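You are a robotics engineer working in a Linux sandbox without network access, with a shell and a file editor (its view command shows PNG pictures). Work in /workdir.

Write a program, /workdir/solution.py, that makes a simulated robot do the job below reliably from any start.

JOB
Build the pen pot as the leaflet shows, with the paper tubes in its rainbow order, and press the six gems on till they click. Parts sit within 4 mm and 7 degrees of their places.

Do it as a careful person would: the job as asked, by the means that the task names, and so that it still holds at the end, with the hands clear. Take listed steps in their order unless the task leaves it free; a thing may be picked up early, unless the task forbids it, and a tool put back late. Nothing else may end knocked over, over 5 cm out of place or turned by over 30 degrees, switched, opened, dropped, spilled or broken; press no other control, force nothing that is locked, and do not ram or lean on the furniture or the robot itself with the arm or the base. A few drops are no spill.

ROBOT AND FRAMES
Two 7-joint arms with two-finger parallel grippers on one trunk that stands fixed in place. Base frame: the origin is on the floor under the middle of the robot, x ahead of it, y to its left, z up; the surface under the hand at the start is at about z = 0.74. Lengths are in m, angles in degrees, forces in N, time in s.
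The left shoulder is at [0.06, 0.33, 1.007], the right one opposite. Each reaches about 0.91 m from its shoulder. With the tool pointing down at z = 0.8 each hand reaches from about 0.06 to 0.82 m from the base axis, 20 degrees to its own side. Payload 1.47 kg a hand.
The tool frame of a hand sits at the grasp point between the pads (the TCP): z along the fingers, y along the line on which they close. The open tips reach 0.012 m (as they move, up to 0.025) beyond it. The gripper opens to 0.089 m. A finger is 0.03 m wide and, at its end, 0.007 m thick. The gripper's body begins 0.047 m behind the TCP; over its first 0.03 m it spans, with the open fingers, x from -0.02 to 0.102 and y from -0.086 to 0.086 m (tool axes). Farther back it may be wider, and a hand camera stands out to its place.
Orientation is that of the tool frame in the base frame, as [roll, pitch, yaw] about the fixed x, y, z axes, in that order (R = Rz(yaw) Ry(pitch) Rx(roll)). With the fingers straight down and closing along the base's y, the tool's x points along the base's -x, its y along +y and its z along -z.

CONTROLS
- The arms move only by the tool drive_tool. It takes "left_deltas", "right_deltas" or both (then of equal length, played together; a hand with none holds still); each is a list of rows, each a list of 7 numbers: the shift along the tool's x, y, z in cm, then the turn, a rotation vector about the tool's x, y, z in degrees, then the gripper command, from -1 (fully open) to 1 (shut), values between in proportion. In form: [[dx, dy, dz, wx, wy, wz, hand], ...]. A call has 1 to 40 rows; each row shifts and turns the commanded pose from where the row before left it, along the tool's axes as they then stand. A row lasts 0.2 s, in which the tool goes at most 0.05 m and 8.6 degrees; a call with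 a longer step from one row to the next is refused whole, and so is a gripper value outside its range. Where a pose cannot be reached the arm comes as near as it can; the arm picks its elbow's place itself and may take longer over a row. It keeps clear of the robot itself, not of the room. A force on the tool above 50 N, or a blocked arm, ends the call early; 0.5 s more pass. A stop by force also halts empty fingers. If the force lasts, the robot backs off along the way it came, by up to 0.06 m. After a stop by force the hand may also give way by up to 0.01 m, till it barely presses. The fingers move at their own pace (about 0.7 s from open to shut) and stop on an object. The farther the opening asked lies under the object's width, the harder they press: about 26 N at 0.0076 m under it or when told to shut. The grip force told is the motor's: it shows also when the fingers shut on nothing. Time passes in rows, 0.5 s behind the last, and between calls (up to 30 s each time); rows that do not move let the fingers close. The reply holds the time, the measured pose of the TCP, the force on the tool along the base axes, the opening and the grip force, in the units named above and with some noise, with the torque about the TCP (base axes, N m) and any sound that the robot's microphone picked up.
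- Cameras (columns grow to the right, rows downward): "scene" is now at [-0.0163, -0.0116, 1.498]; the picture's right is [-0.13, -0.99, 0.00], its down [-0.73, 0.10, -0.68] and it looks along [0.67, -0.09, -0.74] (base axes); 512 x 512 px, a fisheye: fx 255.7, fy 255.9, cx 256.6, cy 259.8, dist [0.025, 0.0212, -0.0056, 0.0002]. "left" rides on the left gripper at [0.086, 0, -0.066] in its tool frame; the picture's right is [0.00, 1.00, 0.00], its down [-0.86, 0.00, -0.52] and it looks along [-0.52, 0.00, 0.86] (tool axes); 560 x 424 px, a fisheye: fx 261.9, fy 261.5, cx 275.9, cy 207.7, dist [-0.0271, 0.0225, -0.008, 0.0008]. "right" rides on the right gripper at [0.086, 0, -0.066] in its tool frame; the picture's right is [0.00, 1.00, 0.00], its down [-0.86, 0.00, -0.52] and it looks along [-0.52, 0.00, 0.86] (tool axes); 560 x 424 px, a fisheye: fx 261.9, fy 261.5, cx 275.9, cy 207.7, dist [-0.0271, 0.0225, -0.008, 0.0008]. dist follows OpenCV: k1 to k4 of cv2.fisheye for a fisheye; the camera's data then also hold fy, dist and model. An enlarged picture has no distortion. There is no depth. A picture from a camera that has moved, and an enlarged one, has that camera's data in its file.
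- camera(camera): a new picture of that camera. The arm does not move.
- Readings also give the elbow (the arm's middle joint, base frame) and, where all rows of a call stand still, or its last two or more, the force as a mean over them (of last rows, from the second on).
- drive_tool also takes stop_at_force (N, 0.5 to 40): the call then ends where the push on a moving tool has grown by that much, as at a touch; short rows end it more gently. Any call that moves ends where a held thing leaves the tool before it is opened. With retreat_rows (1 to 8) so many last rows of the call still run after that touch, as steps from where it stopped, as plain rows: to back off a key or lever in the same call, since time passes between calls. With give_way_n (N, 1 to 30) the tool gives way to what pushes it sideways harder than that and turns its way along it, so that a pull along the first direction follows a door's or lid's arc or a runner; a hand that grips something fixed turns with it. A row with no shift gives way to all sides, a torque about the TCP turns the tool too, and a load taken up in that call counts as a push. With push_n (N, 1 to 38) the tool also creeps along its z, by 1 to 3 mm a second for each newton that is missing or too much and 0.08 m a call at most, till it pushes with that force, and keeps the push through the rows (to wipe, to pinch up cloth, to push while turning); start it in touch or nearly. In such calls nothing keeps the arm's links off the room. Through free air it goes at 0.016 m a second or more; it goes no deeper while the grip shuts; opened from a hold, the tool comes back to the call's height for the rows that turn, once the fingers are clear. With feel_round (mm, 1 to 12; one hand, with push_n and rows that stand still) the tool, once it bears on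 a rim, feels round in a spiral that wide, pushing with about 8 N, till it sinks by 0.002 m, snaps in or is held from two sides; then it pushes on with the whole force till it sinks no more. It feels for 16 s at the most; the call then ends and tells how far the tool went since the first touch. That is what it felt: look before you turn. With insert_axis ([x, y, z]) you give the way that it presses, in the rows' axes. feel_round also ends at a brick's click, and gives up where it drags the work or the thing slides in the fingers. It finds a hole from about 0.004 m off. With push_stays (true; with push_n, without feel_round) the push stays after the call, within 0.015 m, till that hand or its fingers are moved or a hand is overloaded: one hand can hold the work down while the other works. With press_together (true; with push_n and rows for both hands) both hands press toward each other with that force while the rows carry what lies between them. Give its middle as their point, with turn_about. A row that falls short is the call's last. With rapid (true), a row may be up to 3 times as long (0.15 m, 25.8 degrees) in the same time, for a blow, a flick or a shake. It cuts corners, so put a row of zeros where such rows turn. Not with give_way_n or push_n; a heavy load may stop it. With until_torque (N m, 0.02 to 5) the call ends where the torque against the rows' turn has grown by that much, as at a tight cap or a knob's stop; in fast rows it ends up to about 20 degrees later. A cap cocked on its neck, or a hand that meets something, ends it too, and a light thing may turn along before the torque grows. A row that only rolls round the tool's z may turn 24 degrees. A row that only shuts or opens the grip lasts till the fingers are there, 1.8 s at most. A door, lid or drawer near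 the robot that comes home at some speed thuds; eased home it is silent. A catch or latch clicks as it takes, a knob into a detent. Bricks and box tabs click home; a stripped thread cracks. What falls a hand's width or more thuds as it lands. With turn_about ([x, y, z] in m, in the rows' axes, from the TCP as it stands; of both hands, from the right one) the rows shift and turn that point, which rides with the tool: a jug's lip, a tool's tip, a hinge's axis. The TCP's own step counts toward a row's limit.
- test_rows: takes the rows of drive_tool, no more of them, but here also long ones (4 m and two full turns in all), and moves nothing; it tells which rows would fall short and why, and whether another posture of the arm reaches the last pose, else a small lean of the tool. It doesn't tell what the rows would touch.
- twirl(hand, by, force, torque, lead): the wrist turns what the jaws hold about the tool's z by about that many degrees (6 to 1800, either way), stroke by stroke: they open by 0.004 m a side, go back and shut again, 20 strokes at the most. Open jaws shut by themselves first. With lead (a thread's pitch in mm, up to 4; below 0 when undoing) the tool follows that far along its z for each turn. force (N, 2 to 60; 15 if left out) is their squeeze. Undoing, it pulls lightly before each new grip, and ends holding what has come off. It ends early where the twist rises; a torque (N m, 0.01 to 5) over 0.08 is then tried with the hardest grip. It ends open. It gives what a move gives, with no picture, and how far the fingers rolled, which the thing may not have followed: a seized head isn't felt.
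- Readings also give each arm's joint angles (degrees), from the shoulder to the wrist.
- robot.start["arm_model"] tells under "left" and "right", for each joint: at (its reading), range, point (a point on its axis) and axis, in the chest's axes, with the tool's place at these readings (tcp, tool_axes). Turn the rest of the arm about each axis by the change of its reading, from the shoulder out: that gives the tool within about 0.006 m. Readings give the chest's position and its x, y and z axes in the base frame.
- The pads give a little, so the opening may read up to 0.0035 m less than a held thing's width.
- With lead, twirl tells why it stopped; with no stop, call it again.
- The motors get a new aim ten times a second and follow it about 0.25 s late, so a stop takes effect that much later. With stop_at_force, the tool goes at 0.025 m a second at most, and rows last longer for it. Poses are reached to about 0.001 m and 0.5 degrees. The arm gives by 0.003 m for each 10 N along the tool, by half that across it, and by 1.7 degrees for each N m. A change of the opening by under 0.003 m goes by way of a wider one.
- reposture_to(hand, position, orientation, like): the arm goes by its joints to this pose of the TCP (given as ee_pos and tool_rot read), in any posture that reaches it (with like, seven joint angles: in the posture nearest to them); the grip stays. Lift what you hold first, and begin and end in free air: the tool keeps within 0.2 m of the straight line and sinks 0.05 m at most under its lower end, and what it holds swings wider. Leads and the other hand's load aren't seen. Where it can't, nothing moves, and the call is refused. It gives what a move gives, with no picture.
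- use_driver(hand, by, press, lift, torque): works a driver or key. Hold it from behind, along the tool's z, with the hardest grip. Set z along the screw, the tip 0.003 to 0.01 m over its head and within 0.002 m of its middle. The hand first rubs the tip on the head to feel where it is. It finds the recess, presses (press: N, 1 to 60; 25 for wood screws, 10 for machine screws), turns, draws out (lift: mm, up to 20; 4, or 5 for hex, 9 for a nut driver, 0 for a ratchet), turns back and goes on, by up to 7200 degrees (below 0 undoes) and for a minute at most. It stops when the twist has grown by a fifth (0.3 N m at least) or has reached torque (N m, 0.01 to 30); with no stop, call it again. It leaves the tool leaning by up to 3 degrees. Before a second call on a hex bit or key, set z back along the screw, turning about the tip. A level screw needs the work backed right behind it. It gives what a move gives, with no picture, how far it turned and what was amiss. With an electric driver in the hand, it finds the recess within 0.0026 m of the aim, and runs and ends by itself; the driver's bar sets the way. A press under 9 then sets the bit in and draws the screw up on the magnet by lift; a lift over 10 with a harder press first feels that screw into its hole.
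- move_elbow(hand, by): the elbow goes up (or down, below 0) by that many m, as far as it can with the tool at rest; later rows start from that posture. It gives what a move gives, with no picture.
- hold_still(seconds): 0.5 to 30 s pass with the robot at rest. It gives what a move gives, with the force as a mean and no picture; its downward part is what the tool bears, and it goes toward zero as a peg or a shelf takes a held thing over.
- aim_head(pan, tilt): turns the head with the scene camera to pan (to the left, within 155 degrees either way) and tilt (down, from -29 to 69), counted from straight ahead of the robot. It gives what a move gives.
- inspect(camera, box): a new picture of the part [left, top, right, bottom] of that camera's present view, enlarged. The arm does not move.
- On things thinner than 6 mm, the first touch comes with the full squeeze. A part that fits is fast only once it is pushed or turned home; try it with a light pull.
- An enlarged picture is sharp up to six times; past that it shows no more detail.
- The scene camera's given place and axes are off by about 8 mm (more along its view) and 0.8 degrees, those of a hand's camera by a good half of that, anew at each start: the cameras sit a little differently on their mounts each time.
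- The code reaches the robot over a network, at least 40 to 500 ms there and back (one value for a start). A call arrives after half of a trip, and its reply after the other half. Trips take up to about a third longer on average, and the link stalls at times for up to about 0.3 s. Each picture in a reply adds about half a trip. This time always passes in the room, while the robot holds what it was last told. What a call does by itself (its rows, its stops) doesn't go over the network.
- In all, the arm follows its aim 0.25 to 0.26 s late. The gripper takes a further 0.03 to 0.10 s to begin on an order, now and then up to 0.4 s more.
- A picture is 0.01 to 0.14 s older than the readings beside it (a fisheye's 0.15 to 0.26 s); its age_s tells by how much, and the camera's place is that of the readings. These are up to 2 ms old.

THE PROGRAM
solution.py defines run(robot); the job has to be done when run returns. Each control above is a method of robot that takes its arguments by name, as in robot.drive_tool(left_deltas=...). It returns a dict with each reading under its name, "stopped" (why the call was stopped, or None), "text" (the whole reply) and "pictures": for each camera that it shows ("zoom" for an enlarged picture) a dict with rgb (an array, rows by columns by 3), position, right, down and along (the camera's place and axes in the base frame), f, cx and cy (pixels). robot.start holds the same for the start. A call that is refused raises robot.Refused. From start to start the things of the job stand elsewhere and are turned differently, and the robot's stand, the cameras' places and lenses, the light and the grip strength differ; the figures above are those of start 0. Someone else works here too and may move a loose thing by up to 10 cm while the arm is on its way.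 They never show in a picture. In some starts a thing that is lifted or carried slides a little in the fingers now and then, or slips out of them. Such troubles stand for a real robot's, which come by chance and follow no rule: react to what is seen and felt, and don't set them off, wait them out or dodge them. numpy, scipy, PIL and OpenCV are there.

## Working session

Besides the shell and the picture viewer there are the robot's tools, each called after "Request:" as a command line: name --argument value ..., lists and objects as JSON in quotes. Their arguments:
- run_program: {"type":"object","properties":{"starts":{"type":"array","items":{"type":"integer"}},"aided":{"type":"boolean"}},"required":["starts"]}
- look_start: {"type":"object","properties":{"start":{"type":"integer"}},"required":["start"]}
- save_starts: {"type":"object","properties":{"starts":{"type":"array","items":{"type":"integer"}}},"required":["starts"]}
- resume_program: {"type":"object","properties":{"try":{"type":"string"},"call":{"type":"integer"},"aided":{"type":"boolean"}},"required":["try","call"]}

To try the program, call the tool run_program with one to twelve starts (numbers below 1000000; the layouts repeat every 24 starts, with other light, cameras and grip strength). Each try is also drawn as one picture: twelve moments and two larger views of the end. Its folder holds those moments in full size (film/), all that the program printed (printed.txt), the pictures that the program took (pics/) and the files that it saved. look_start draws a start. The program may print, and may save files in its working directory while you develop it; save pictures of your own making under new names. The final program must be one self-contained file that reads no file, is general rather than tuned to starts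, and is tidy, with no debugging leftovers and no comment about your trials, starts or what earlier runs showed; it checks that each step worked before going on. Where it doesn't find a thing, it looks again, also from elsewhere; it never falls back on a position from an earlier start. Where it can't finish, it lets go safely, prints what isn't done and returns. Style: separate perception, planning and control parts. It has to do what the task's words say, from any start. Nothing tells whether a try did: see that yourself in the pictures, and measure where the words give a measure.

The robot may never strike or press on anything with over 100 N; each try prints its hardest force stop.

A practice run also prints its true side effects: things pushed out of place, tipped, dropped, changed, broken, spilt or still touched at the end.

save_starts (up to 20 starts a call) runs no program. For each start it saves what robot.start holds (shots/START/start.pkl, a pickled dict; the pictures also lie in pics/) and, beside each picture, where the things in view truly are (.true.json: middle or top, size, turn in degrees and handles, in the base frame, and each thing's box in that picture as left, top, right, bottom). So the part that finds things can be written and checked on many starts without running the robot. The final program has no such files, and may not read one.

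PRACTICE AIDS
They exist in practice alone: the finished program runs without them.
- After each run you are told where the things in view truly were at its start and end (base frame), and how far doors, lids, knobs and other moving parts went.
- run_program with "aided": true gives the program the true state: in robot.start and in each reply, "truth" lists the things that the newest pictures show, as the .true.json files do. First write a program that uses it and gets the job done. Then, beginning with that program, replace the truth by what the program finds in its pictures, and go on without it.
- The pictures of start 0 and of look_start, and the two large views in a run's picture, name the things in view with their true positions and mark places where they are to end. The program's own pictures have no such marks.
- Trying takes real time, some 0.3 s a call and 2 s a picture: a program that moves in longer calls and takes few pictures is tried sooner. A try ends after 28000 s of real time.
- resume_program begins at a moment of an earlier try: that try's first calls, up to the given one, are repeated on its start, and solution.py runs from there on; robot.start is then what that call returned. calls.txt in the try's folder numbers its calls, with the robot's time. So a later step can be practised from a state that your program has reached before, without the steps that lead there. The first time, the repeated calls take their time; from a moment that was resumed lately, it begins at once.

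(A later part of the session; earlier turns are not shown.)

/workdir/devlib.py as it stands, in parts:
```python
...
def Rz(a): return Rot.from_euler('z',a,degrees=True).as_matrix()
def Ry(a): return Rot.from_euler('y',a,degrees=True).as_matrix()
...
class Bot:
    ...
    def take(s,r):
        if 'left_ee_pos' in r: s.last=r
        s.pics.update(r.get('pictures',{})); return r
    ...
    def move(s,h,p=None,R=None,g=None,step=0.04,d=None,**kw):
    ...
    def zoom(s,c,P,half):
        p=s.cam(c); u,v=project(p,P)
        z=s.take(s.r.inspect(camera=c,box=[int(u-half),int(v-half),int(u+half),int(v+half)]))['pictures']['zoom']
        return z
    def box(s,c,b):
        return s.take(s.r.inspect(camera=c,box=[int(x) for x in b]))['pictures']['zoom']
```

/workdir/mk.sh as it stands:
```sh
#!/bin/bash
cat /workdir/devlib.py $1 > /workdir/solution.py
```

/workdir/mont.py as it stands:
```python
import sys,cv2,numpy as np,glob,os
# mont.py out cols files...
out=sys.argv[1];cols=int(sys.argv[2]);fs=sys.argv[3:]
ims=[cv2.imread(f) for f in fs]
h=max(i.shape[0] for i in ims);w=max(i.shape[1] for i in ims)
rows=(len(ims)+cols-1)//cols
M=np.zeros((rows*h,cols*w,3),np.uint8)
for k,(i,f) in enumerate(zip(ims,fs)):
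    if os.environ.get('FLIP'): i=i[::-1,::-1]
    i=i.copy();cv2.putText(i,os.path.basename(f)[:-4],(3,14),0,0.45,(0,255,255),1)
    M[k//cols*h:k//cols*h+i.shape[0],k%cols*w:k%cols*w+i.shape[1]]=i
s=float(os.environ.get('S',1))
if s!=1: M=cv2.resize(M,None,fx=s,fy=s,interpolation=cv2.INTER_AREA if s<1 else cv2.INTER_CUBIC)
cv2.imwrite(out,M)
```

View /workdir/v/b.png

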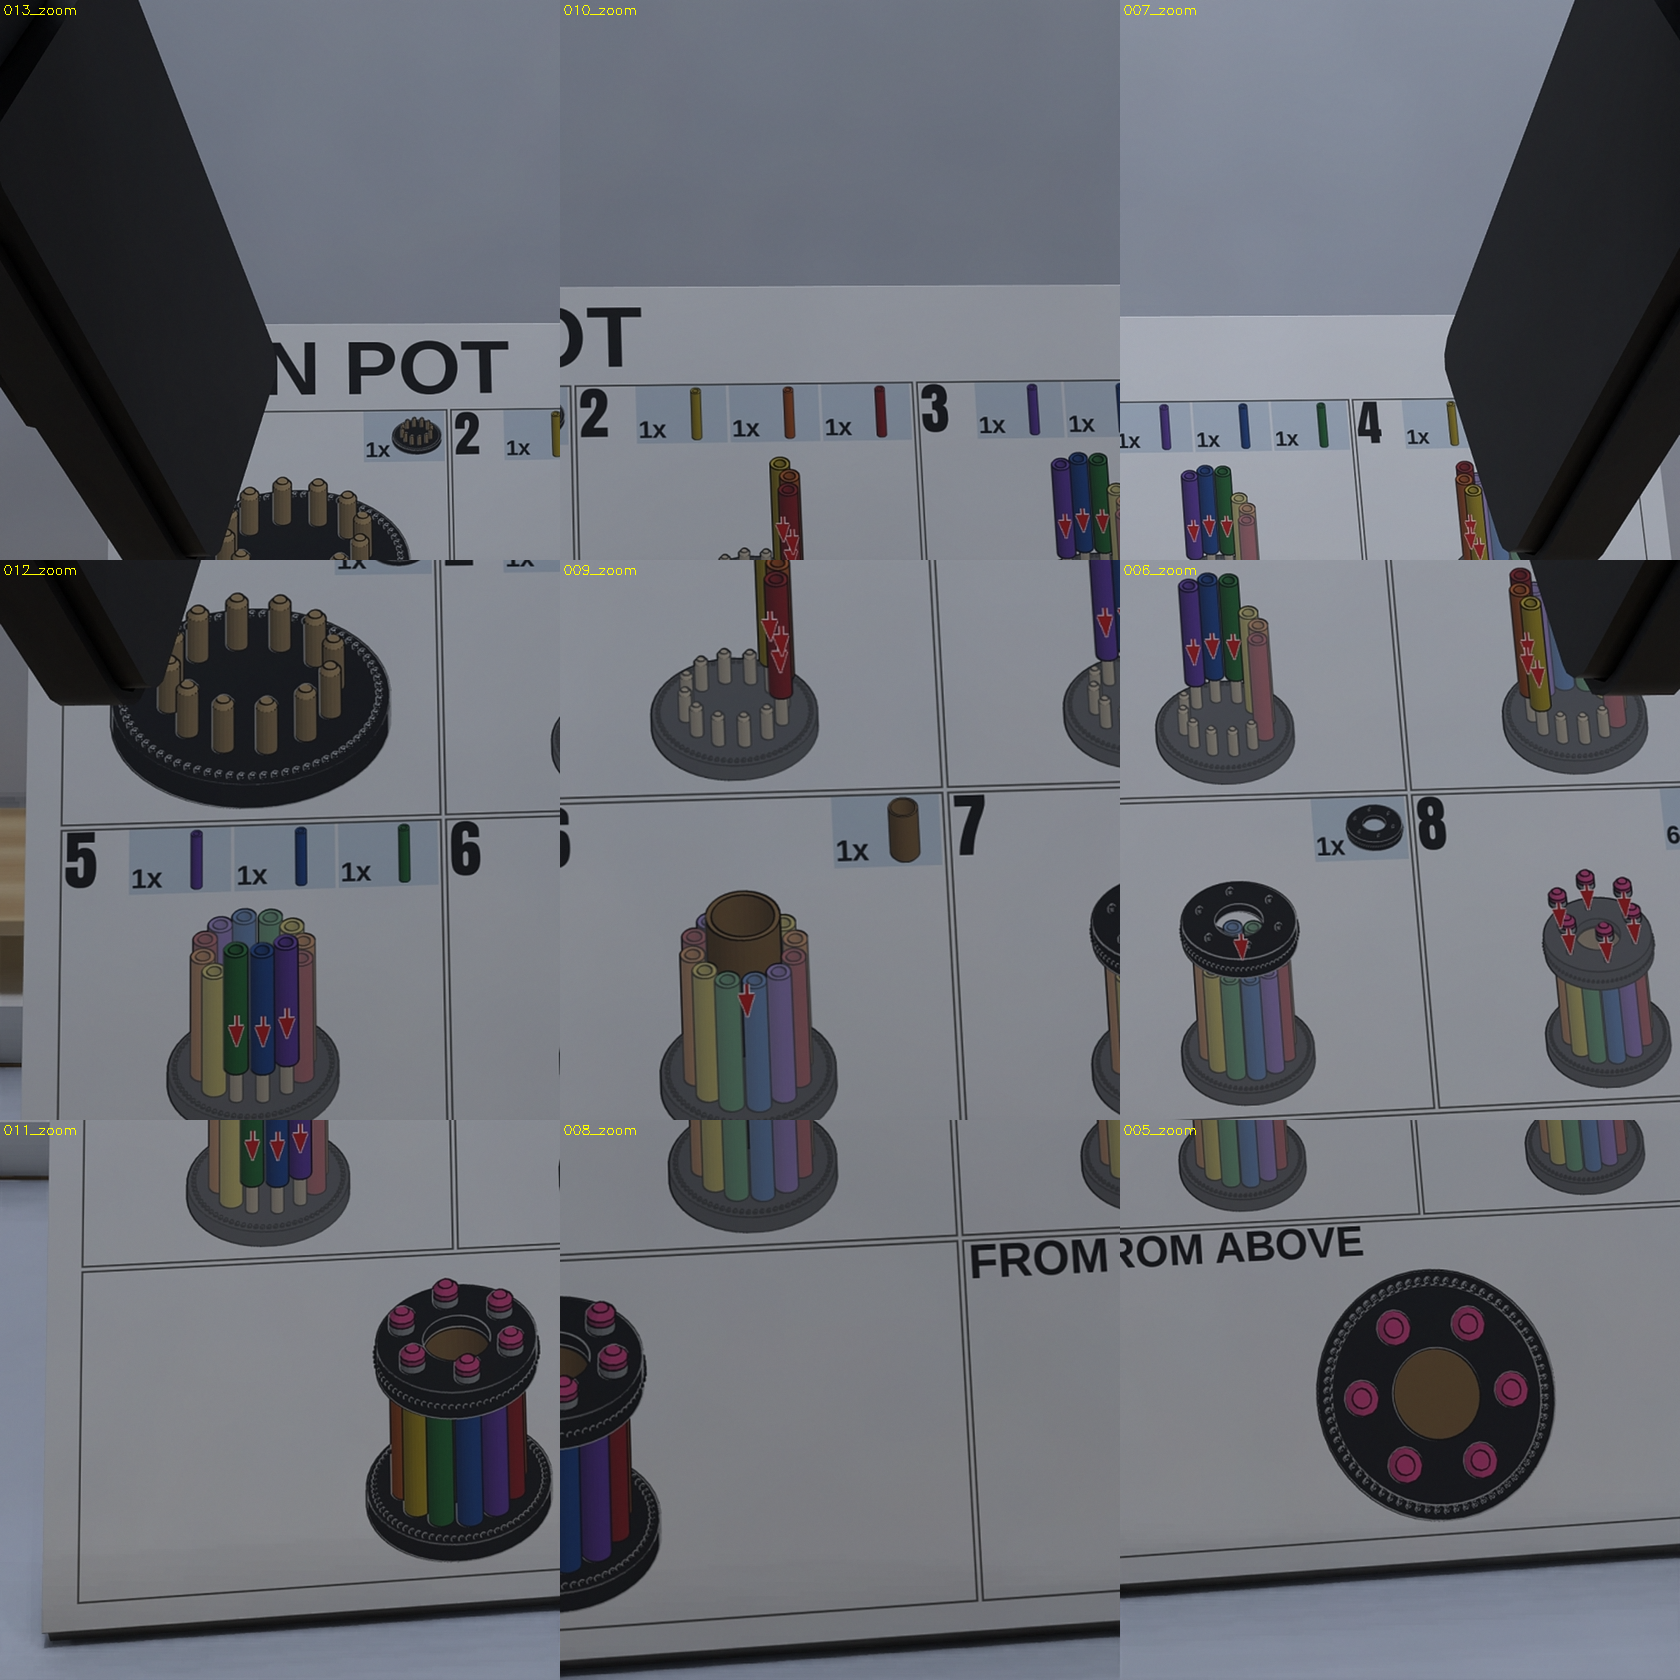

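View /workdir/v/c.png

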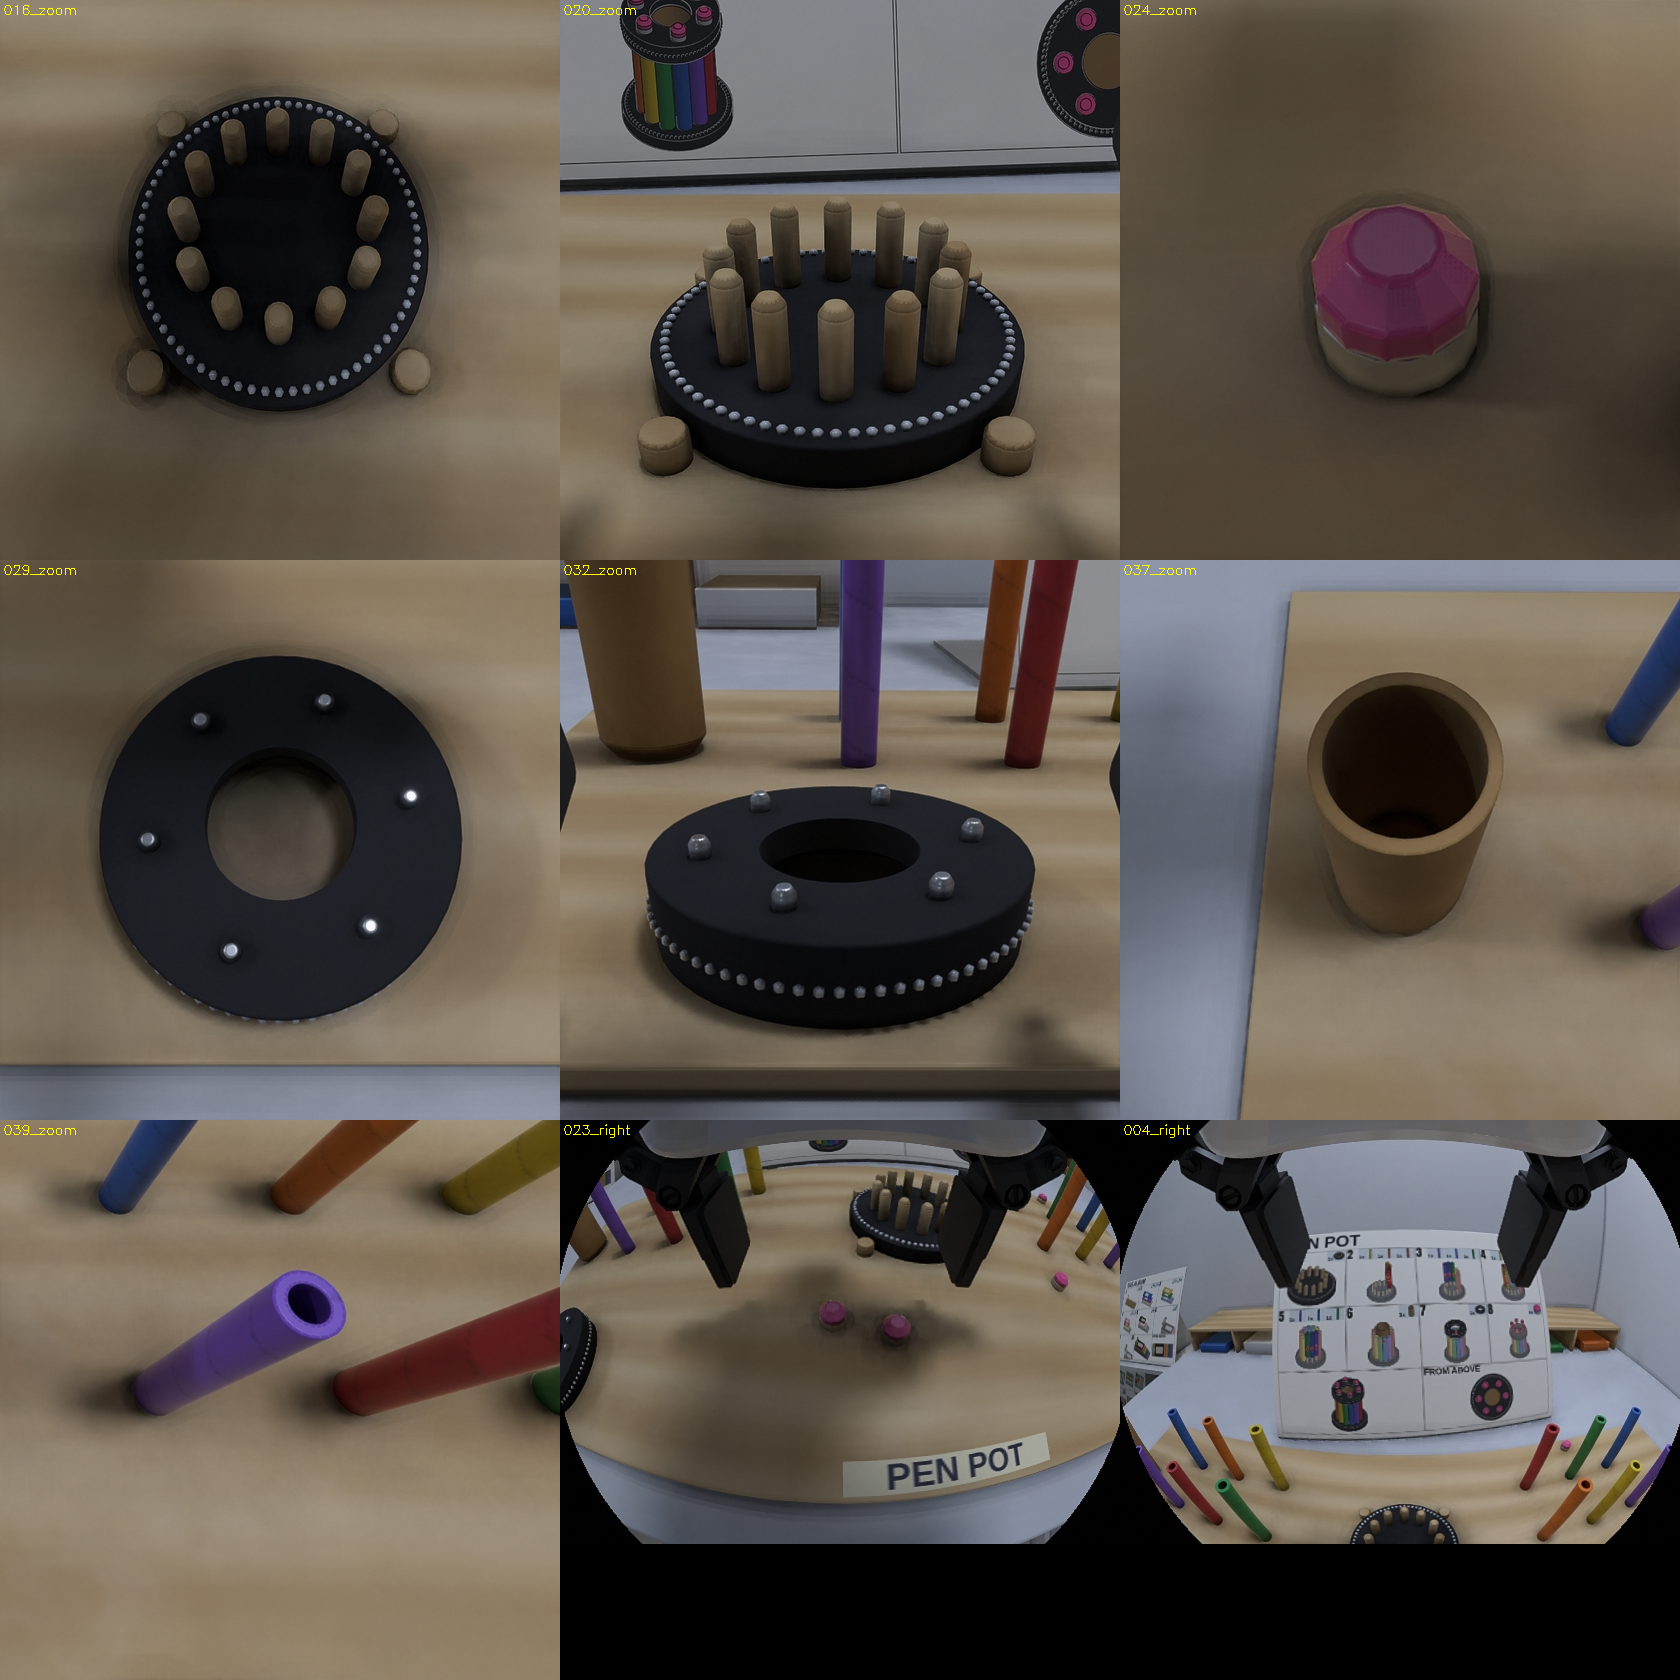

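```bash
cd /workdir; cat > kin.py <<'E'
import numpy as np, pickle, math
from scipy.spatial.transform import Rotation as Rot
def axrot(a,t):
    x,y,z=a;c=math.cos(t);s=math.sin(t);C=1-c
    return np.array([[c+x*x*C,x*y*C-z*s,x*z*C+y*s],[y*x*C+z*s,c+y*y*C,y*z*C-x*s],[z*x*C-y*s,z*y*C+x*s,c+z*z*C]])
class Kin:
    def __init__(s,m,chest):
        s.at=np.radians(m['at']);s.lim=np.radians(m['range']);s.pt=np.array(m['point'])+chest
        s.ax=np.array(m['axis']);s.ax/=np.linalg.norm(s.ax,axis=1)[:,None]
        s.tcp=np.array(m['tcp'])+chest;s.R=np.array(m['tool_axes']).T
    def fk(s,q):
        R=np.eye(3);t=np.zeros(3);P=[];A=[]
        for i in range(7):
            p=R@s.pt[i]+t;P.append(p);A.append(R@s.ax[i])
            R=R@axrot(s.ax[i],q[i]-s.at[i]);t=p-R@s.pt[i]
        return R@s.tcp+t,R@s.R,np.array(P),np.array(A)
E
python3 - <<'E'
from kin import *
np.set_printoptions(precision=4,suppress=True)
d=pickle.load(open('shots/1/start.pkl','rb'))
for h in('left','right'):
    k=Kin(d['arm_model'][h],np.array(d['chest position']))
    p,R,P,A=k.fk(np.zeros(7));print(p,R,P,A,sep='\n')
    for s in range(12):
        e=pickle.load(open(f'shots/{s}/start.pkl','rb'))
        p,R,P,A=k.fk(np.radians(e[h+'_joint angles']));print(s,e[h+'_joint angles'],(p-e[h+'_ee_pos'])*1000,np.array(e[h+'_elbow'])-P[3])
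E
cat runs/003_start1/pics/016_zoom.json; echo; cat runs/003_start1/pics/015_right.json;echo; cat runs/003_start1/calls.txt | head -30; cat runs/003_start1/pics/000_right.json
```

```text
[-0.041   0.3298  1.8892]
[[-1. -0. -0.]
 [ 0. -1.  0.]
 [-0. -0.  1.]]
[[ 0.06    0.3299  1.0069]
 [ 0.06    0.3299  1.0069]
 [ 0.06    0.3299  1.2999]
 [ 0.1125  0.3298  1.2999]
 [ 0.035   0.3299  1.6424]
 [ 0.035   0.3299  1.6424]
 [-0.041   0.3298  1.7394]]
[[ 0.      0.     -1.    ]
 [ 0.      1.      0.    ]
 [-0.      0.     -1.    ]
 [ 0.0001  1.     -0.    ]
 [-0.     -0.     -1.    ]
 [ 0.      1.      0.    ]
 [ 0.     -0.     -1.    ]]
0 [39.2, -16.4, -14.7, 121.9, -4.3, 74.0, -153.7] [ 0.3259  0.2081 -0.0236] [-0.0014  0.0021 -0.0012]
1 [123.0, -36.6, -93.4, 100.1, -37.2, 79.8, -143.6] [ 0.0483 -0.6232 -0.1303] [ 0.0018 -0.0006  0.0047]
2 [38.9, -17.7, -15.1, 123.9, -4.8, 73.3, -154.2] [-0.185  -0.7564  0.0729] [ 0.0029 -0.0001  0.0029]
3 [75.3, -44.0, -42.0, 124.3, -27.7, 91.2, -138.1] [ 0.4069 -0.103  -0.1491] [-0.0012  0.0005 -0.0017]
4 [61.2, -24.6, -22.9, 121.0, -9.4, 82.0, -138.4] [ 0.1232 -0.0637 -0.1626] [-0.0001  0.0019  0.0027]
5 [36.0, -25.9, -16.0, 124.3, -7.0, 80.8, -157.3] [ 0.0499 -0.5768 -0.1616] [-0.0032 -0.0051  0.0021]
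6 [82.3, -43.2, -46.2, 123.2, -29.7, 89.8, -134.8] [ 0.1703 -0.1925 -0.1698] [ 0.0002 -0.002  -0.0008]
7 [36.2, -25.6, -16.1, 124.8, -7.0, 80.0, -157.1] [ 0.2109 -0.0926 -0.0222] [0.0012 0.0004 0.0004]
8 [52.8, -37.2, -29.0, 123.3, -17.0, 90.3, -151.0] [ 0.0292 -0.5426 -0.1704] [-0.0004 -0.0001  0.0032]
9 [120.7, -30.7, -97.5, 100.0, -31.2, 77.5, -150.5] [ 0.285  -0.2861 -0.1794] [-0.0002 -0.0006  0.0023]
10 [39.9, -12.1, -1.2, 109.5, -0.3, 82.6, -141.2] [ 0.044   0.1319 -0.2581] [-0.0001 -0.002  -0.0015]
11 [69.5, -16.2, -45.9, 114.0, -11.8, 77.7, -152.7] [ 0.1606 -0.5764  0.0676] [-0.0005  0.0009  0.0023]
[-0.041  -0.3302  1.8891]
[[-1.     -0.     -0.    ]
 [ 0.     -1.     -0.0001]
 [-0.     -0.0001  1.    ]]
[[ 0.06   -0.3301  1.0069]
 [ 0.06   -0.3301  1.0069]
 [ 0.06   -0.3301  1.2999]
 [ 0.1125 -0.3302  1.2999]
 [ 0.035  -0.3302  1.6424]
 [ 0.035  -0.3302  1.6424]
 [-0.041  -0.3302  1.7393]]
[[ 0.      0.      1.    ]
 [ 0.0001  1.      0.    ]
 [ 0.      0.      1.    ]
 [ 0.      1.      0.    ]
 [-0.     -0.      1.    ]
 [-0.      1.      0.0001]
 [-0.     -0.0001  1.    ]]
0 [90.3, -32.8, -62.2, 123.5, -29.7, 75.3, -139.4] [-0.209  0.063 -0.077] [-0.0028 -0.0023  0.0019]
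1 [-51.8, -15.3, 8.4, 113.5, 2.2, 81.6, 136.0] [-0.3079 -0.7018  0.3233] [-0.0016  0.0008  0.0004]
2 [81.7, -27.3, -50.4, 125.4, -21.6, 74.0, -139.2] [-0.3119 -0.0986 -0.0232] [-0.0033  0.0004  0.0012]
3 [43.6, -13.6, -5.2, 110.4, -1.2, 83.2, -141.3] [ 0.0918 -0.0949 -0.5709] [ 0.0011 -0.0022  0.0001]
4 [80.3, -31.0, -48.1, 123.7, -23.0, 79.0, -138.8] [ 0.3467 -0.2328  0.0404] [-0.0003  0.001   0.0008]
5 [37.4, -7.3, -8.0, 109.8, -1.1, 77.5, -150.4] [-0.0771 -0.2219 -0.5033] [0.0032 0.0022 0.0009]
6 [36.4, -8.8, 4.0, 110.7, 0.6, 78.1, -139.8] [ 0.0328 -0.1038 -0.0298] [ 0.0017 -0.0014  0.0022]
7 [82.5, -28.6, -48.3, 118.6, -21.2, 81.9, -138.9] [-0.0976 -0.0652 -0.101 ] [0.0002 0.0003 0.0025]
8 [83.1, -21.1, -50.7, 120.6, -16.9, 73.9, -140.8] [ 0.2604 -0.9496 -0.3322] [-0.0007  0.002  -0.0023]
9 [82.1, -25.7, -51.2, 125.9, -20.9, 72.1, -139.5] [-0.0499 -0.7753  0.0033] [ 0.0008  0.0015 -0.    ]
10 [-71.6, -33.0, 54.1, 119.9, 26.5, 81.9, 153.5] [-0.0576  0.1506  0.0639] [-0.0011  0.0004  0.0007]
11 [85.3, -23.3, -50.3, 114.8, -18.0, 81.0, -139.7] [-0.2062 -0.0142 -0.1975] [-0.0008 -0.      0.0005]
{"position": [0.5796, -0.0546, 0.9795], "right": [0.0021, 1.0, -0.0013], "down": [0.8033, -0.0009, 0.5956], "along": [0.5956, -0.0023, -0.8033], "f": 626.9, "cx": 283.0, "cy": 568.6, "age_s": 0.243}
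{"position": [0.5796, -0.0546, 0.9795], "right": [0.0021, 1.0, -0.0013], "down": [0.8033, -0.0009, 0.5955], "along": [0.5955, -0.0023, -0.8033], "f": 261.9, "cx": 275.9, "cy": 207.7, "fy": 261.5, "dist": [-0.0271, 0.0225, -0.008, 0.0008], "model": "fisheye", "age_s": 0.247}
1 1.6 s drive_tool
2 6.1 s drive_tool
3 6.2 s camera
4 6.3 s inspect
5 6.5 s inspect
6 6.8 s inspect
7 6.9 s inspect
8 7.0 s inspect
9 7.2 s inspect
10 7.3 s inspect
11 7.5 s inspect
12 7.6 s inspect
13 9.9 s drive_tool
14 10.1 s camera
15 10.2 s inspect
16 11.8 s drive_tool
17 11.9 s camera
18 12.0 s inspect
19 14.2 s drive_tool
20 16.3 s drive_tool
21 16.4 s camera
22 16.6 s inspect
23 18.8 s drive_tool
24 20.8 s drive_tool
25 20.9 s camera
26 21.0 s inspect
27 22.6 s drive_tool
28 22.6 s camera
29 22.8 s inspect
30 24.2 s drive_tool
{"position": [0.2717, -0.5977, 1.1499], "right": [-0.0017, 1.0, -0.0023], "down": [0.8559, 0.0026, 0.5172], "along": [0.5172, -0.0012, -0.8559], "f": 261.9, "cx": 275.9, "cy": 207.7, "fy": 261.5, "dist": [-0.0271, 0.0225, -0.008, 0.0008], "model": "fisheye", "age_s": 0.232}
```

```bash
cd /workdir; cat >> devlib.py <<'E'
SH={'left':np.array([0.06,0.33,1.007]),'right':np.array([0.06,-0.33,1.007])}
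def ori(psi,t=0):
    "camera side heading psi, fingers leaning t toward it"
    return Rz(psi)@Ry(-t)@np.diag([1.,-1,-1])
def natural(h,p,R):
    z=R[:,2]; v=p-0.2468*z-SH[h]; out=v-(v@z)*z; out/=np.linalg.norm(out)
    w=v-0.076*out; d=np.linalg.norm(w)
    n=np.cross(out,z)   # axis of joints 4 and 6
    l1,l2=math.hypot(.293,.0525),math.hypot(.0775,.3425)
    if d>l1+l2: return None,d
    a=math.acos((l1*l1+d*d-l2*l2)/(2*l1*d)); bend=math.pi-math.acos((l1*l1+l2*l2-d*d)/(2*l1*l2))
    turn=lambda u,t: Rot.from_rotvec(n*t).apply(u)
    o1,o2=math.atan2(.0525,.293),math.atan2(.0775,.3425)
    up=turn(w/d,-a-o1); j4=bend+o1+o2; fore=turn(up,j4)
    j6=math.atan2(np.cross(fore,z)@n,fore@z)
    M=np.stack([np.cross(n,up),n,up],1)
    j1,j2,j3=Rot.from_matrix(M).as_euler('ZYZ')
    if abs(j1)>math.pi/2: j1,j2,j3=j1-math.copysign(math.pi,j1),-j2,j3-math.copysign(math.pi,j3)
    j7=math.atan2(np.cross(out,R[:,0])@z,out@R[:,0])
    s=-1 if h=='left' else 1
    return np.degrees([s*j1,j2,s*j3,j4,0,j6,s*j7]),d
def repost(b,h,p,R):
    q,d=natural(h,np.array(p),R)
    return b.take(b.r.reposture_to(hand=h,position=[float(x) for x in p],orientation=[float(x) for x in Rot.from_matrix(R).as_euler('xyz',degrees=True)],like=[float(x) for x in q]))
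def brief(b,h,tag=''):
    r=b.last
    print(tag,h,r['clock'],r[h+'_ee_pos'],r[h+'_tool_rot'],'q',r[h+'_joint angles'],'F',r[h+'_wrist_force'],'o',r[h+'_opening'],r[h+'_finger_force'],r['stopped'] or '')
E
python3 - <<'E'
from devlib import *
from kin import Kin
np.set_printoptions(precision=4,suppress=True)
d=pickle.load(open('shots/1/start.pkl','rb'))
for h in('left','right'):
    k=Kin(d['arm_model'][h],np.array(d['chest position']))
    for p,R in(([.6,0,.9],ori(20,10)),([.3,.45,1.1],ori(0,0)),([.7,-.1,.9],ori(-30,25))):
        q,dd=natural(h,np.array(p),R)
        if q is None: print('far',dd);continue
        pp,RR,_,_=k.fk(np.radians(q));print(q,dd,pp-p,np.abs(RR-R).max())
E
cat > t2.py <<'E'
def run(robot):
    b=Bot(robot); data=[]
    for h,s in(('left',1),('right',-1)):
        r=repost(b,h,[0.33,s*0.42,1.1],ori(0,0)); brief(b,h,'park')
    print(r['text'])
    b.take(robot.aim_head(pan=-5,tilt=50))
    b.cam('scene'); b.box('scene',[160,160,350,350])
    B=np.array([0.64,-0.055,0.76])
    for h,s in(('right',-1),('left',1)):
        beta=math.degrees(math.atan2(B[1]-SH[h][1],B[0]-SH[h][0]))
        for dpsi,t,dist in((0,25,.10),(0,25,.16),(0,45,.13),(60,20,.12),(120,-5,.12),(-60,20,.12),(-120,-5,.12)):
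            R=ori(beta+dpsi,t)
            cam=R@np.array([0.086,0,-0.066]); al=R@np.array([-0.52,0,0.856])
            p=B-al*(dist+0.1)-cam
            for lean in range(0,40,5):
                Rl=Rz(beta)@Ry(-lean)@Rz(-beta)
                R2=Rl@R; p2=B+Rl@(p-B)
                q,d=natural(h,p2,R2)
                if d<0.625: break
            if p2[2]<0.88: p2[2]=0.88
            print('target',p2.round(4),Rot.from_matrix(R2).as_euler('xyz',degrees=True).round(1),q.round(1),round(d,3))
            b.move(h,p2,R2); brief(b,h,'moved')
            b.take(robot.hold_still(seconds=0.5)); brief(b,h,'still')
            z=b.zoom(h,B,75)
            data.append((h,b.last[h+'_ee_pos'],b.last[h+'_tool_rot'],b.pics[h],z))
        b.move(h,[0.33,s*0.42,1.1],ori(0,0)); brief(b,h,'park')
    pickle.dump(data,open('calib.pkl','wb'))
E
./mk.sh t2.py
```

```text
[ 46.1191  31.3471 -15.505   88.3238   0.      55.2368  53.2117] 0.5467112128983032 [-0.0001 -0.0003 -0.0001] 0.0001404014960993405
[-26.5651 -40.2143  -0.     129.4338   0.      90.7805 -26.5651] 0.3904537873941088 [ 0.     -0.0002 -0.0001] 0.0001513939050022838
[35.8849 48.4642 -2.592  65.881   0.     40.7545  4.5943] 0.6040533082929298 [-0.0001 -0.0002 -0.0001] 0.00010784816195258395
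[35.6841 27.8519 -4.4156 93.4877  0.     48.9433 11.9547] 0.5304995695117855 [ 0.     -0.0002 -0.    ] 8.795655963900195e-05
far 0.8143676251916777
[ 50.275   39.2737 -33.5147  86.2491   0.      44.7776  55.7968] 0.5529182066015219 [ 0.     -0.0002 -0.    ] 8.116060126839297e-05
```

Request:
run_program --starts '[1]'

```text
start 1: the program ran to its end; ended at 74 s after 63 calls; force stops 0; side effects: none; picture: runs/004_start1/film.png
truly, at the start (base frame, m): paper tube middle [0.64, 0.15, 0.795], turned -90.0 degrees; paper tube middle [0.64, -0.195, 0.795], turned -90.0 degrees; paper tube middle [0.71, 0.085, 0.795], turned -90.0 degrees; paper tube middle [0.71, -0.26, 0.795], turned -90.0 degrees; paper tube middle [0.71, 0.215, 0.795], turned -90.0 degrees; paper tube middle [0.64, -0.325, 0.795], turned -90.0 degrees; paper tube middle [0.71, -0.195, 0.795], turned -90.0 degrees; paper tube middle [0.71, 0.15, 0.795], turned -90.0 degrees; paper tube middle [0.64, -0.26, 0.795], turned -90.0 degrees; paper tube middle [0.64, 0.085, 0.795], turned -90.0 degrees; paper tube middle [0.71, -0.325, 0.795], turned -90.0 degrees; paper tube middle [0.64, 0.215, 0.795], turned -90.0 degrees; card liner middle [0.658, 0.299, 0.795], turned 9.0 degrees; stud collar middle [0.51, 0.224, 0.76], turned -80.0 degrees; press-on gem middle [0.547, 0.005, 0.754], turned -35.0 degrees; press-on gem middle [0.538, -0.027, 0.754], turned -94.0 degrees
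truly, at the end (base frame, m): paper tube middle [0.64, 0.15, 0.795], turned -90.0 degrees; paper tube middle [0.64, -0.195, 0.795], turned -90.0 degrees; paper tube middle [0.71, 0.085, 0.795], turned -90.0 degrees; paper tube middle [0.71, -0.26, 0.795], turned -90.0 degrees; paper tube middle [0.71, 0.215, 0.795], turned -90.0 degrees; paper tube middle [0.64, -0.325, 0.795], turned -90.0 degrees; paper tube middle [0.71, -0.195, 0.795], turned -90.0 degrees; paper tube middle [0.71, 0.15, 0.795], turned -90.0 degrees; paper tube middle [0.64, -0.26, 0.795], turned -90.0 degrees; paper tube middle [0.64, 0.085, 0.795], turned -90.0 degrees; paper tube middle [0.71, -0.325, 0.795], turned -90.0 degrees; paper tube middle [0.64, 0.215, 0.795], turned -90.0 degrees; card liner middle [0.658, 0.299, 0.795], turned 9.0 degrees; stud collar middle [0.51, 0.224, 0.76], turned -80.0 degrees; press-on gem middle [0.547, 0.005, 0.754], turned -35.0 degrees; press-on gem middle [0.538, -0.027, 0.754], turned -94.0 degrees
 0.4, 0.0] o 0.089 0.1 
target [ 0.622  -0.0431  0.9227] [180.  -25.  -33.6] [33.6 26.1 -0.  98.8  0.  30.1 -0. ] 0.513
moved left 47.5 [0.6213, -0.0431, 0.9224] [179.7, -24.9, -33.7] q [12.1, 28.4, 24.6, 98.3, -19.6, 31.7, 12.3] F [0.0, -0.1, -0.7] o 0.089 0.0 
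still left 48.6 [0.6216, -0.0426, 0.9221] [179.7, -24.9, -33.6] q [12.1, 28.4, 24.6, 98.3, -19.6, 31.7, 12.4] F [-0.2, 0.8, -0.5] o 0.089 0.0 
target [ 0.5827 -0.017   0.88  ] [180.  -45.  -33.6] [ 33.6  22.9   0.  127.5   0.  -15.4  -0. ] 0.399
moved left 50.3 [0.5824, -0.0189, 0.8803] [-179.8, -45.2, -33.9] q [44.2, 23.9, -18.3, 124.4, -37.2, -16.0, 36.8] F [-0.1, 0.4, 0.1] o 0.089 0.1 
still left 51.4 [0.5825, -0.0182, 0.8796] [-179.7, -45.2, -33.9] q [44.4, 23.9, -18.6, 124.5, -37.1, -16.0, 36.7] F [0.1, 0.1, 0.6] o 0.089 0.0 
target [ 0.6264 -0.0617  0.8847] [180.  -20.   26.4] [ 57.3  44.8 -26.3  74.2   0.   55.6  65.8] 0.585
moved left 54.0 [0.6266, -0.0611, 0.8852] [179.8, -20.0, 26.9] q [53.3, 43.5, -20.1, 74.2, -5.4, 55.8, 69.0] F [-0.7, 0.0, 0.8] o 0.089 0.1 
still left 55.1 [0.6265, -0.0609, 0.8855] [179.8, -20.0, 26.8] q [53.3, 43.4, -20.2, 74.4, -5.4, 55.6, 68.9] F [0.6, 0.0, 0.5] o 0.089 0.0 
target [ 0.6424 -0.0161  0.88  ] [180.    5.   86.4] [ 25.4  45.4   6.3  66.3   0.   66.3 116.2] 0.603
moved left 57.8 [0.6429, -0.0167, 0.8799] [-179.7, 4.8, 86.2] q [40.8, 47.4, -19.4, 64.6, 20.1, 69.1, 106.6] F [-0.7, -0.7, 0.2] o 0.089 0.1 
still left 58.9 [0.6433, -0.0166, 0.8796] [-179.7, 4.8, 86.2] q [40.8, 47.4, -19.5, 64.6, 20.1, 69.1, 106.7] F [-0.1, 0.4, -0.3] o 0.089 0.0 
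target [ 0.6409 -0.0399  0.8847] [-180.   -20.   -93.6] [  9.8  44.8  26.3  74.2   0.   55.6 -65.8] 0.585
moved left 64.3 [0.6404, -0.0388, 0.8844] [179.9, -20.0, -93.6] q [12.8, 43.7, 21.5, 74.5, 4.3, 55.7, -68.1] F [-0.2, 0.0, 0.6] o 0.089 0.1 
still left 65.4 [0.6403, -0.039, 0.8842] [179.8, -20.0, -93.4] q [12.9, 43.7, 21.5, 74.5, 4.3, 55.7, -67.9] F [-1.0, 0.5, 0.5] o 0.089 0.1 
target [ 0.6051 -0.0723  0.88  ] [-180.     5.  -153.6] [  41.7   45.4   -6.3   66.3    0.    66.3 -116.2] 0.603
moved left 68.2 [0.605, -0.0725, 0.8802] [-179.9, 5.1, -153.9] q [24.9, 47.0, 21.7, 65.8, -21.9, 68.5, -106.2] F [0.5, -0.1, -0.3] o 0.089 0.0 
still left 69.3 [0.605, -0.0724, 0.8805] [-179.9, 5.1, -153.8] q [24.9, 47.0, 21.7, 65.8, -21.9, 68.5, -106.1] F [-0.5, -0.2, 0.1] o 0.089 0.0 
park left 74.1 [0.3292, 0.4199, 1.0998] [180.0, -0.3, -0.1] q [-13.9, -37.5, -3.2, 127.9, -1.8, 89.4, -16.5] F [-0.9, 0.6, 0.2] o 0.089 0.1
```

```bash
cd /workdir; grep -v '^left_\|^right_\|^chest\|^head' runs/004_start1/printed.txt | cut -c1-170 | head -30; ls runs/004_start1; cd runs/004_start1/pics; S=0.7 python3 ../../../mont.py /workdir/v/b.png 4 *_zoom.png
```

```text
park left 3.5 [0.33, 0.4196, 1.1002] [-179.8, 0.1, 0.0] q [-17.6, -37.0, -0.4, 127.5, -0.5, 89.5, -17.9] F [-0.8, 0.4, -0.7] o 0.089 0.0 
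park right 7.3 [0.3296, -0.4203, 1.1001] [-179.9, 0.0, -0.1] q [-17.1, -37.1, -1.0, 127.6, -0.5, 89.5, -17.8] F [-0.6, -0.2, -0.4] o 0.0887 0.0 
clock: 7.3
target [ 0.6146 -0.0671  0.88  ] [180.  -25.   25.4] [ 25.4  21.5   0.  117.2   0.   16.3  -0. ] 0.443
moved right 12.8 [0.6149, -0.0657, 0.8802] [-179.9, -25.1, 25.4] q [6.0, 21.0, 19.6, 116.1, -17.2, 19.6, 12.4] F [-0.7, -0.2, 1.3] o 0.0887 0.0 
still right 13.8 [0.6149, -0.0658, 0.88] [-179.9, -25.1, 25.4] q [6.0, 21.0, 19.5, 116.1, -17.3, 19.6, 12.5] F [0.7, -0.2, -0.6] o 0.0887 0.1 
target [ 0.6205 -0.0642  0.9227] [180.  -25.   25.4] [ 25.4  16.6  -0.  113.    0.   25.4  -0. ] 0.46
moved right 15.9 [0.6207, -0.0647, 0.9231] [-179.9, -25.1, 25.4] q [4.2, 17.8, 22.0, 112.8, -13.5, 26.0, 9.3] F [-0.2, 0.2, 0.4] o 0.0887 0.1 
still right 17.0 [0.6207, -0.0647, 0.923] [-179.9, -25.1, 25.4] q [4.2, 17.8, 22.0, 112.8, -13.5, 26.0, 9.3] F [0.0, 0.2, -0.3] o 0.0887 0.1 
target [ 0.5778 -0.0845  0.88  ] [180.  -45.   25.4] [ 25.4  15.7   0.  139.3   0.  -20.   -0. ] 0.345
moved right 18.6 [0.5772, -0.0833, 0.8807] [-179.9, -44.7, 25.5] q [45.2, 16.6, -26.7, 137.4, -29.0, -19.9, 28.6] F [-0.3, -0.1, 0.3] o 0.0887 0.1 
still right 19.7 [0.5775, -0.084, 0.8804] [180.0, -44.7, 25.4] q [45.3, 16.7, -26.8, 137.4, -28.9, -19.8, 28.5] F [-0.7, -0.5, 0.8] o 0.0887 0.2 
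target [ 0.6388 -0.0701  0.8847] [180.  -20.   85.4] [ -7.7  34.9  33.2  92.9   0.   48.5 -66.2] 0.532
moved right 22.5 [0.6384, -0.0703, 0.8846] [179.6, -19.9, 85.6] q [-30.7, 56.3, 70.1, 91.0, -41.2, 57.4, -42.6] F [0.1, -1.1, 0.6] o 0.0887 0.0 
still right 23.6 [0.6382, -0.0704, 0.8844] [179.6, -19.8, 85.5] q [-30.7, 56.2, 70.1, 91.2, -41.2, 57.2, -42.4] F [-0.1, 0.1, 0.3] o 0.0887 0.0 
target [ 0.6079 -0.0329  0.88  ] [-180.     5.   145.4] [  36.4   32.9   -8.3   87.2    0.    58.  -115.9] 0.55
moved right 26.4 [0.6088, -0.034, 0.8798] [180.0, 4.7, 145.3] q [-14.1, 54.6, 67.8, 83.3, -55.9, 76.4, -87.0] F [0.7, -1.1, -1.0] o 0.0887 0.2 
still right 27.5 [0.6088, -0.0328, 0.8798] [-180.0, 4.6, 145.2] q [-13.9, 54.7, 67.8, 83.1, -55.8, 76.5, -86.9] F [0.4, -0.3, 0.3] o 0.0887 0.0 
target [ 0.6275 -0.0464  0.8847] [180.  -20.  -34.6] [ 58.4  34.9 -33.2  92.9   0.   48.5  66.2] 0.532
moved right 33.2 [0.627, -0.0467, 0.8853] [179.8, -20.2, -34.7] q [0.6, 38.0, 41.8, 89.7, -50.2, 62.8, 94.2] F [0.4, 0.0, -0.4] o 0.0887 0.1 
still right 34.3 [0.6269, -0.0466, 0.8853] [179.7, -20.2, -34.5] q [0.6, 38.0, 41.8, 89.7, -50.3, 62.8, 94.1] F [-0.6, 1.0, -0.3] o 0.0887 0.1 
target [ 0.6369 -0.0938  0.88  ] [-180.     5.   -94.6] [ 14.4  32.9   8.3  87.2   0.   58.  115.9] 0.55
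moved right 36.9 [0.6369, -0.0938, 0.8787] [179.9, 5.3, -94.9] q [-9.6, 39.6, 40.6, 86.5, -22.8, 60.8, 129.4] F [-0.1, 0.1, 0.0] o 0.0887 0.0 
still right 38.0 [0.6369, -0.0935, 0.8789] [180.0, 5.3, -94.7] q [-9.6, 39.6, 40.6, 86.5, -22.9, 60.8, 129.3] F [-1.3, -0.1, 0.7] o 0.0887 0.1 
park right 41.6 [0.3295, -0.4188, 1.1007] [179.8, -0.4, 0.0] q [-38.3, -38.9, 13.0, 127.7, 8.2, 90.1, -28.0] F [0.4, -1.1, 0.6] o 0.0887 0.1 
target [ 0.6166 -0.0394  0.88  ] [180.  -25.  -33.6] [ 33.6  30.2   0.  103.2   0.   21.6  -0. ] 0.497
moved left 45.2 [0.6188, -0.0389, 0.8826] [179.9, -25.0, -33.3] q [13.4, 30.7, 22.2, 101.4, -22.7, 26.1, 15.2] F [0.3, 0.5, 0.1] o 0.089 0.0 
still left 46.3 [0.6181, -0.0391, 0.8824] [180.0, -25.2, -33.3] q [13.4, 30.6, 22.1, 101.7, -22.8, 25.7, 15.4] F [-0.6, 0.4, 0.0] o 0.089 0.1 
target [ 0.622  -0.0431  0.9227] [180.  -25.  -33.6] [33.6 26.1 -0.  98.8  0.  30.1 -0. ] 0.513
moved left 47.5 [0.6213, -0.0431, 0.9224] [179.7, -24.9, -33.7] q [12.1, 28.4, 24.6, 98.3, -19.6, 31.7, 12.3] F [0.0, -0.1, -0.7] o 0.089 0.0 
calib.pkl
calls.txt
film
film.png
pics
printed.txt
solution.py
```

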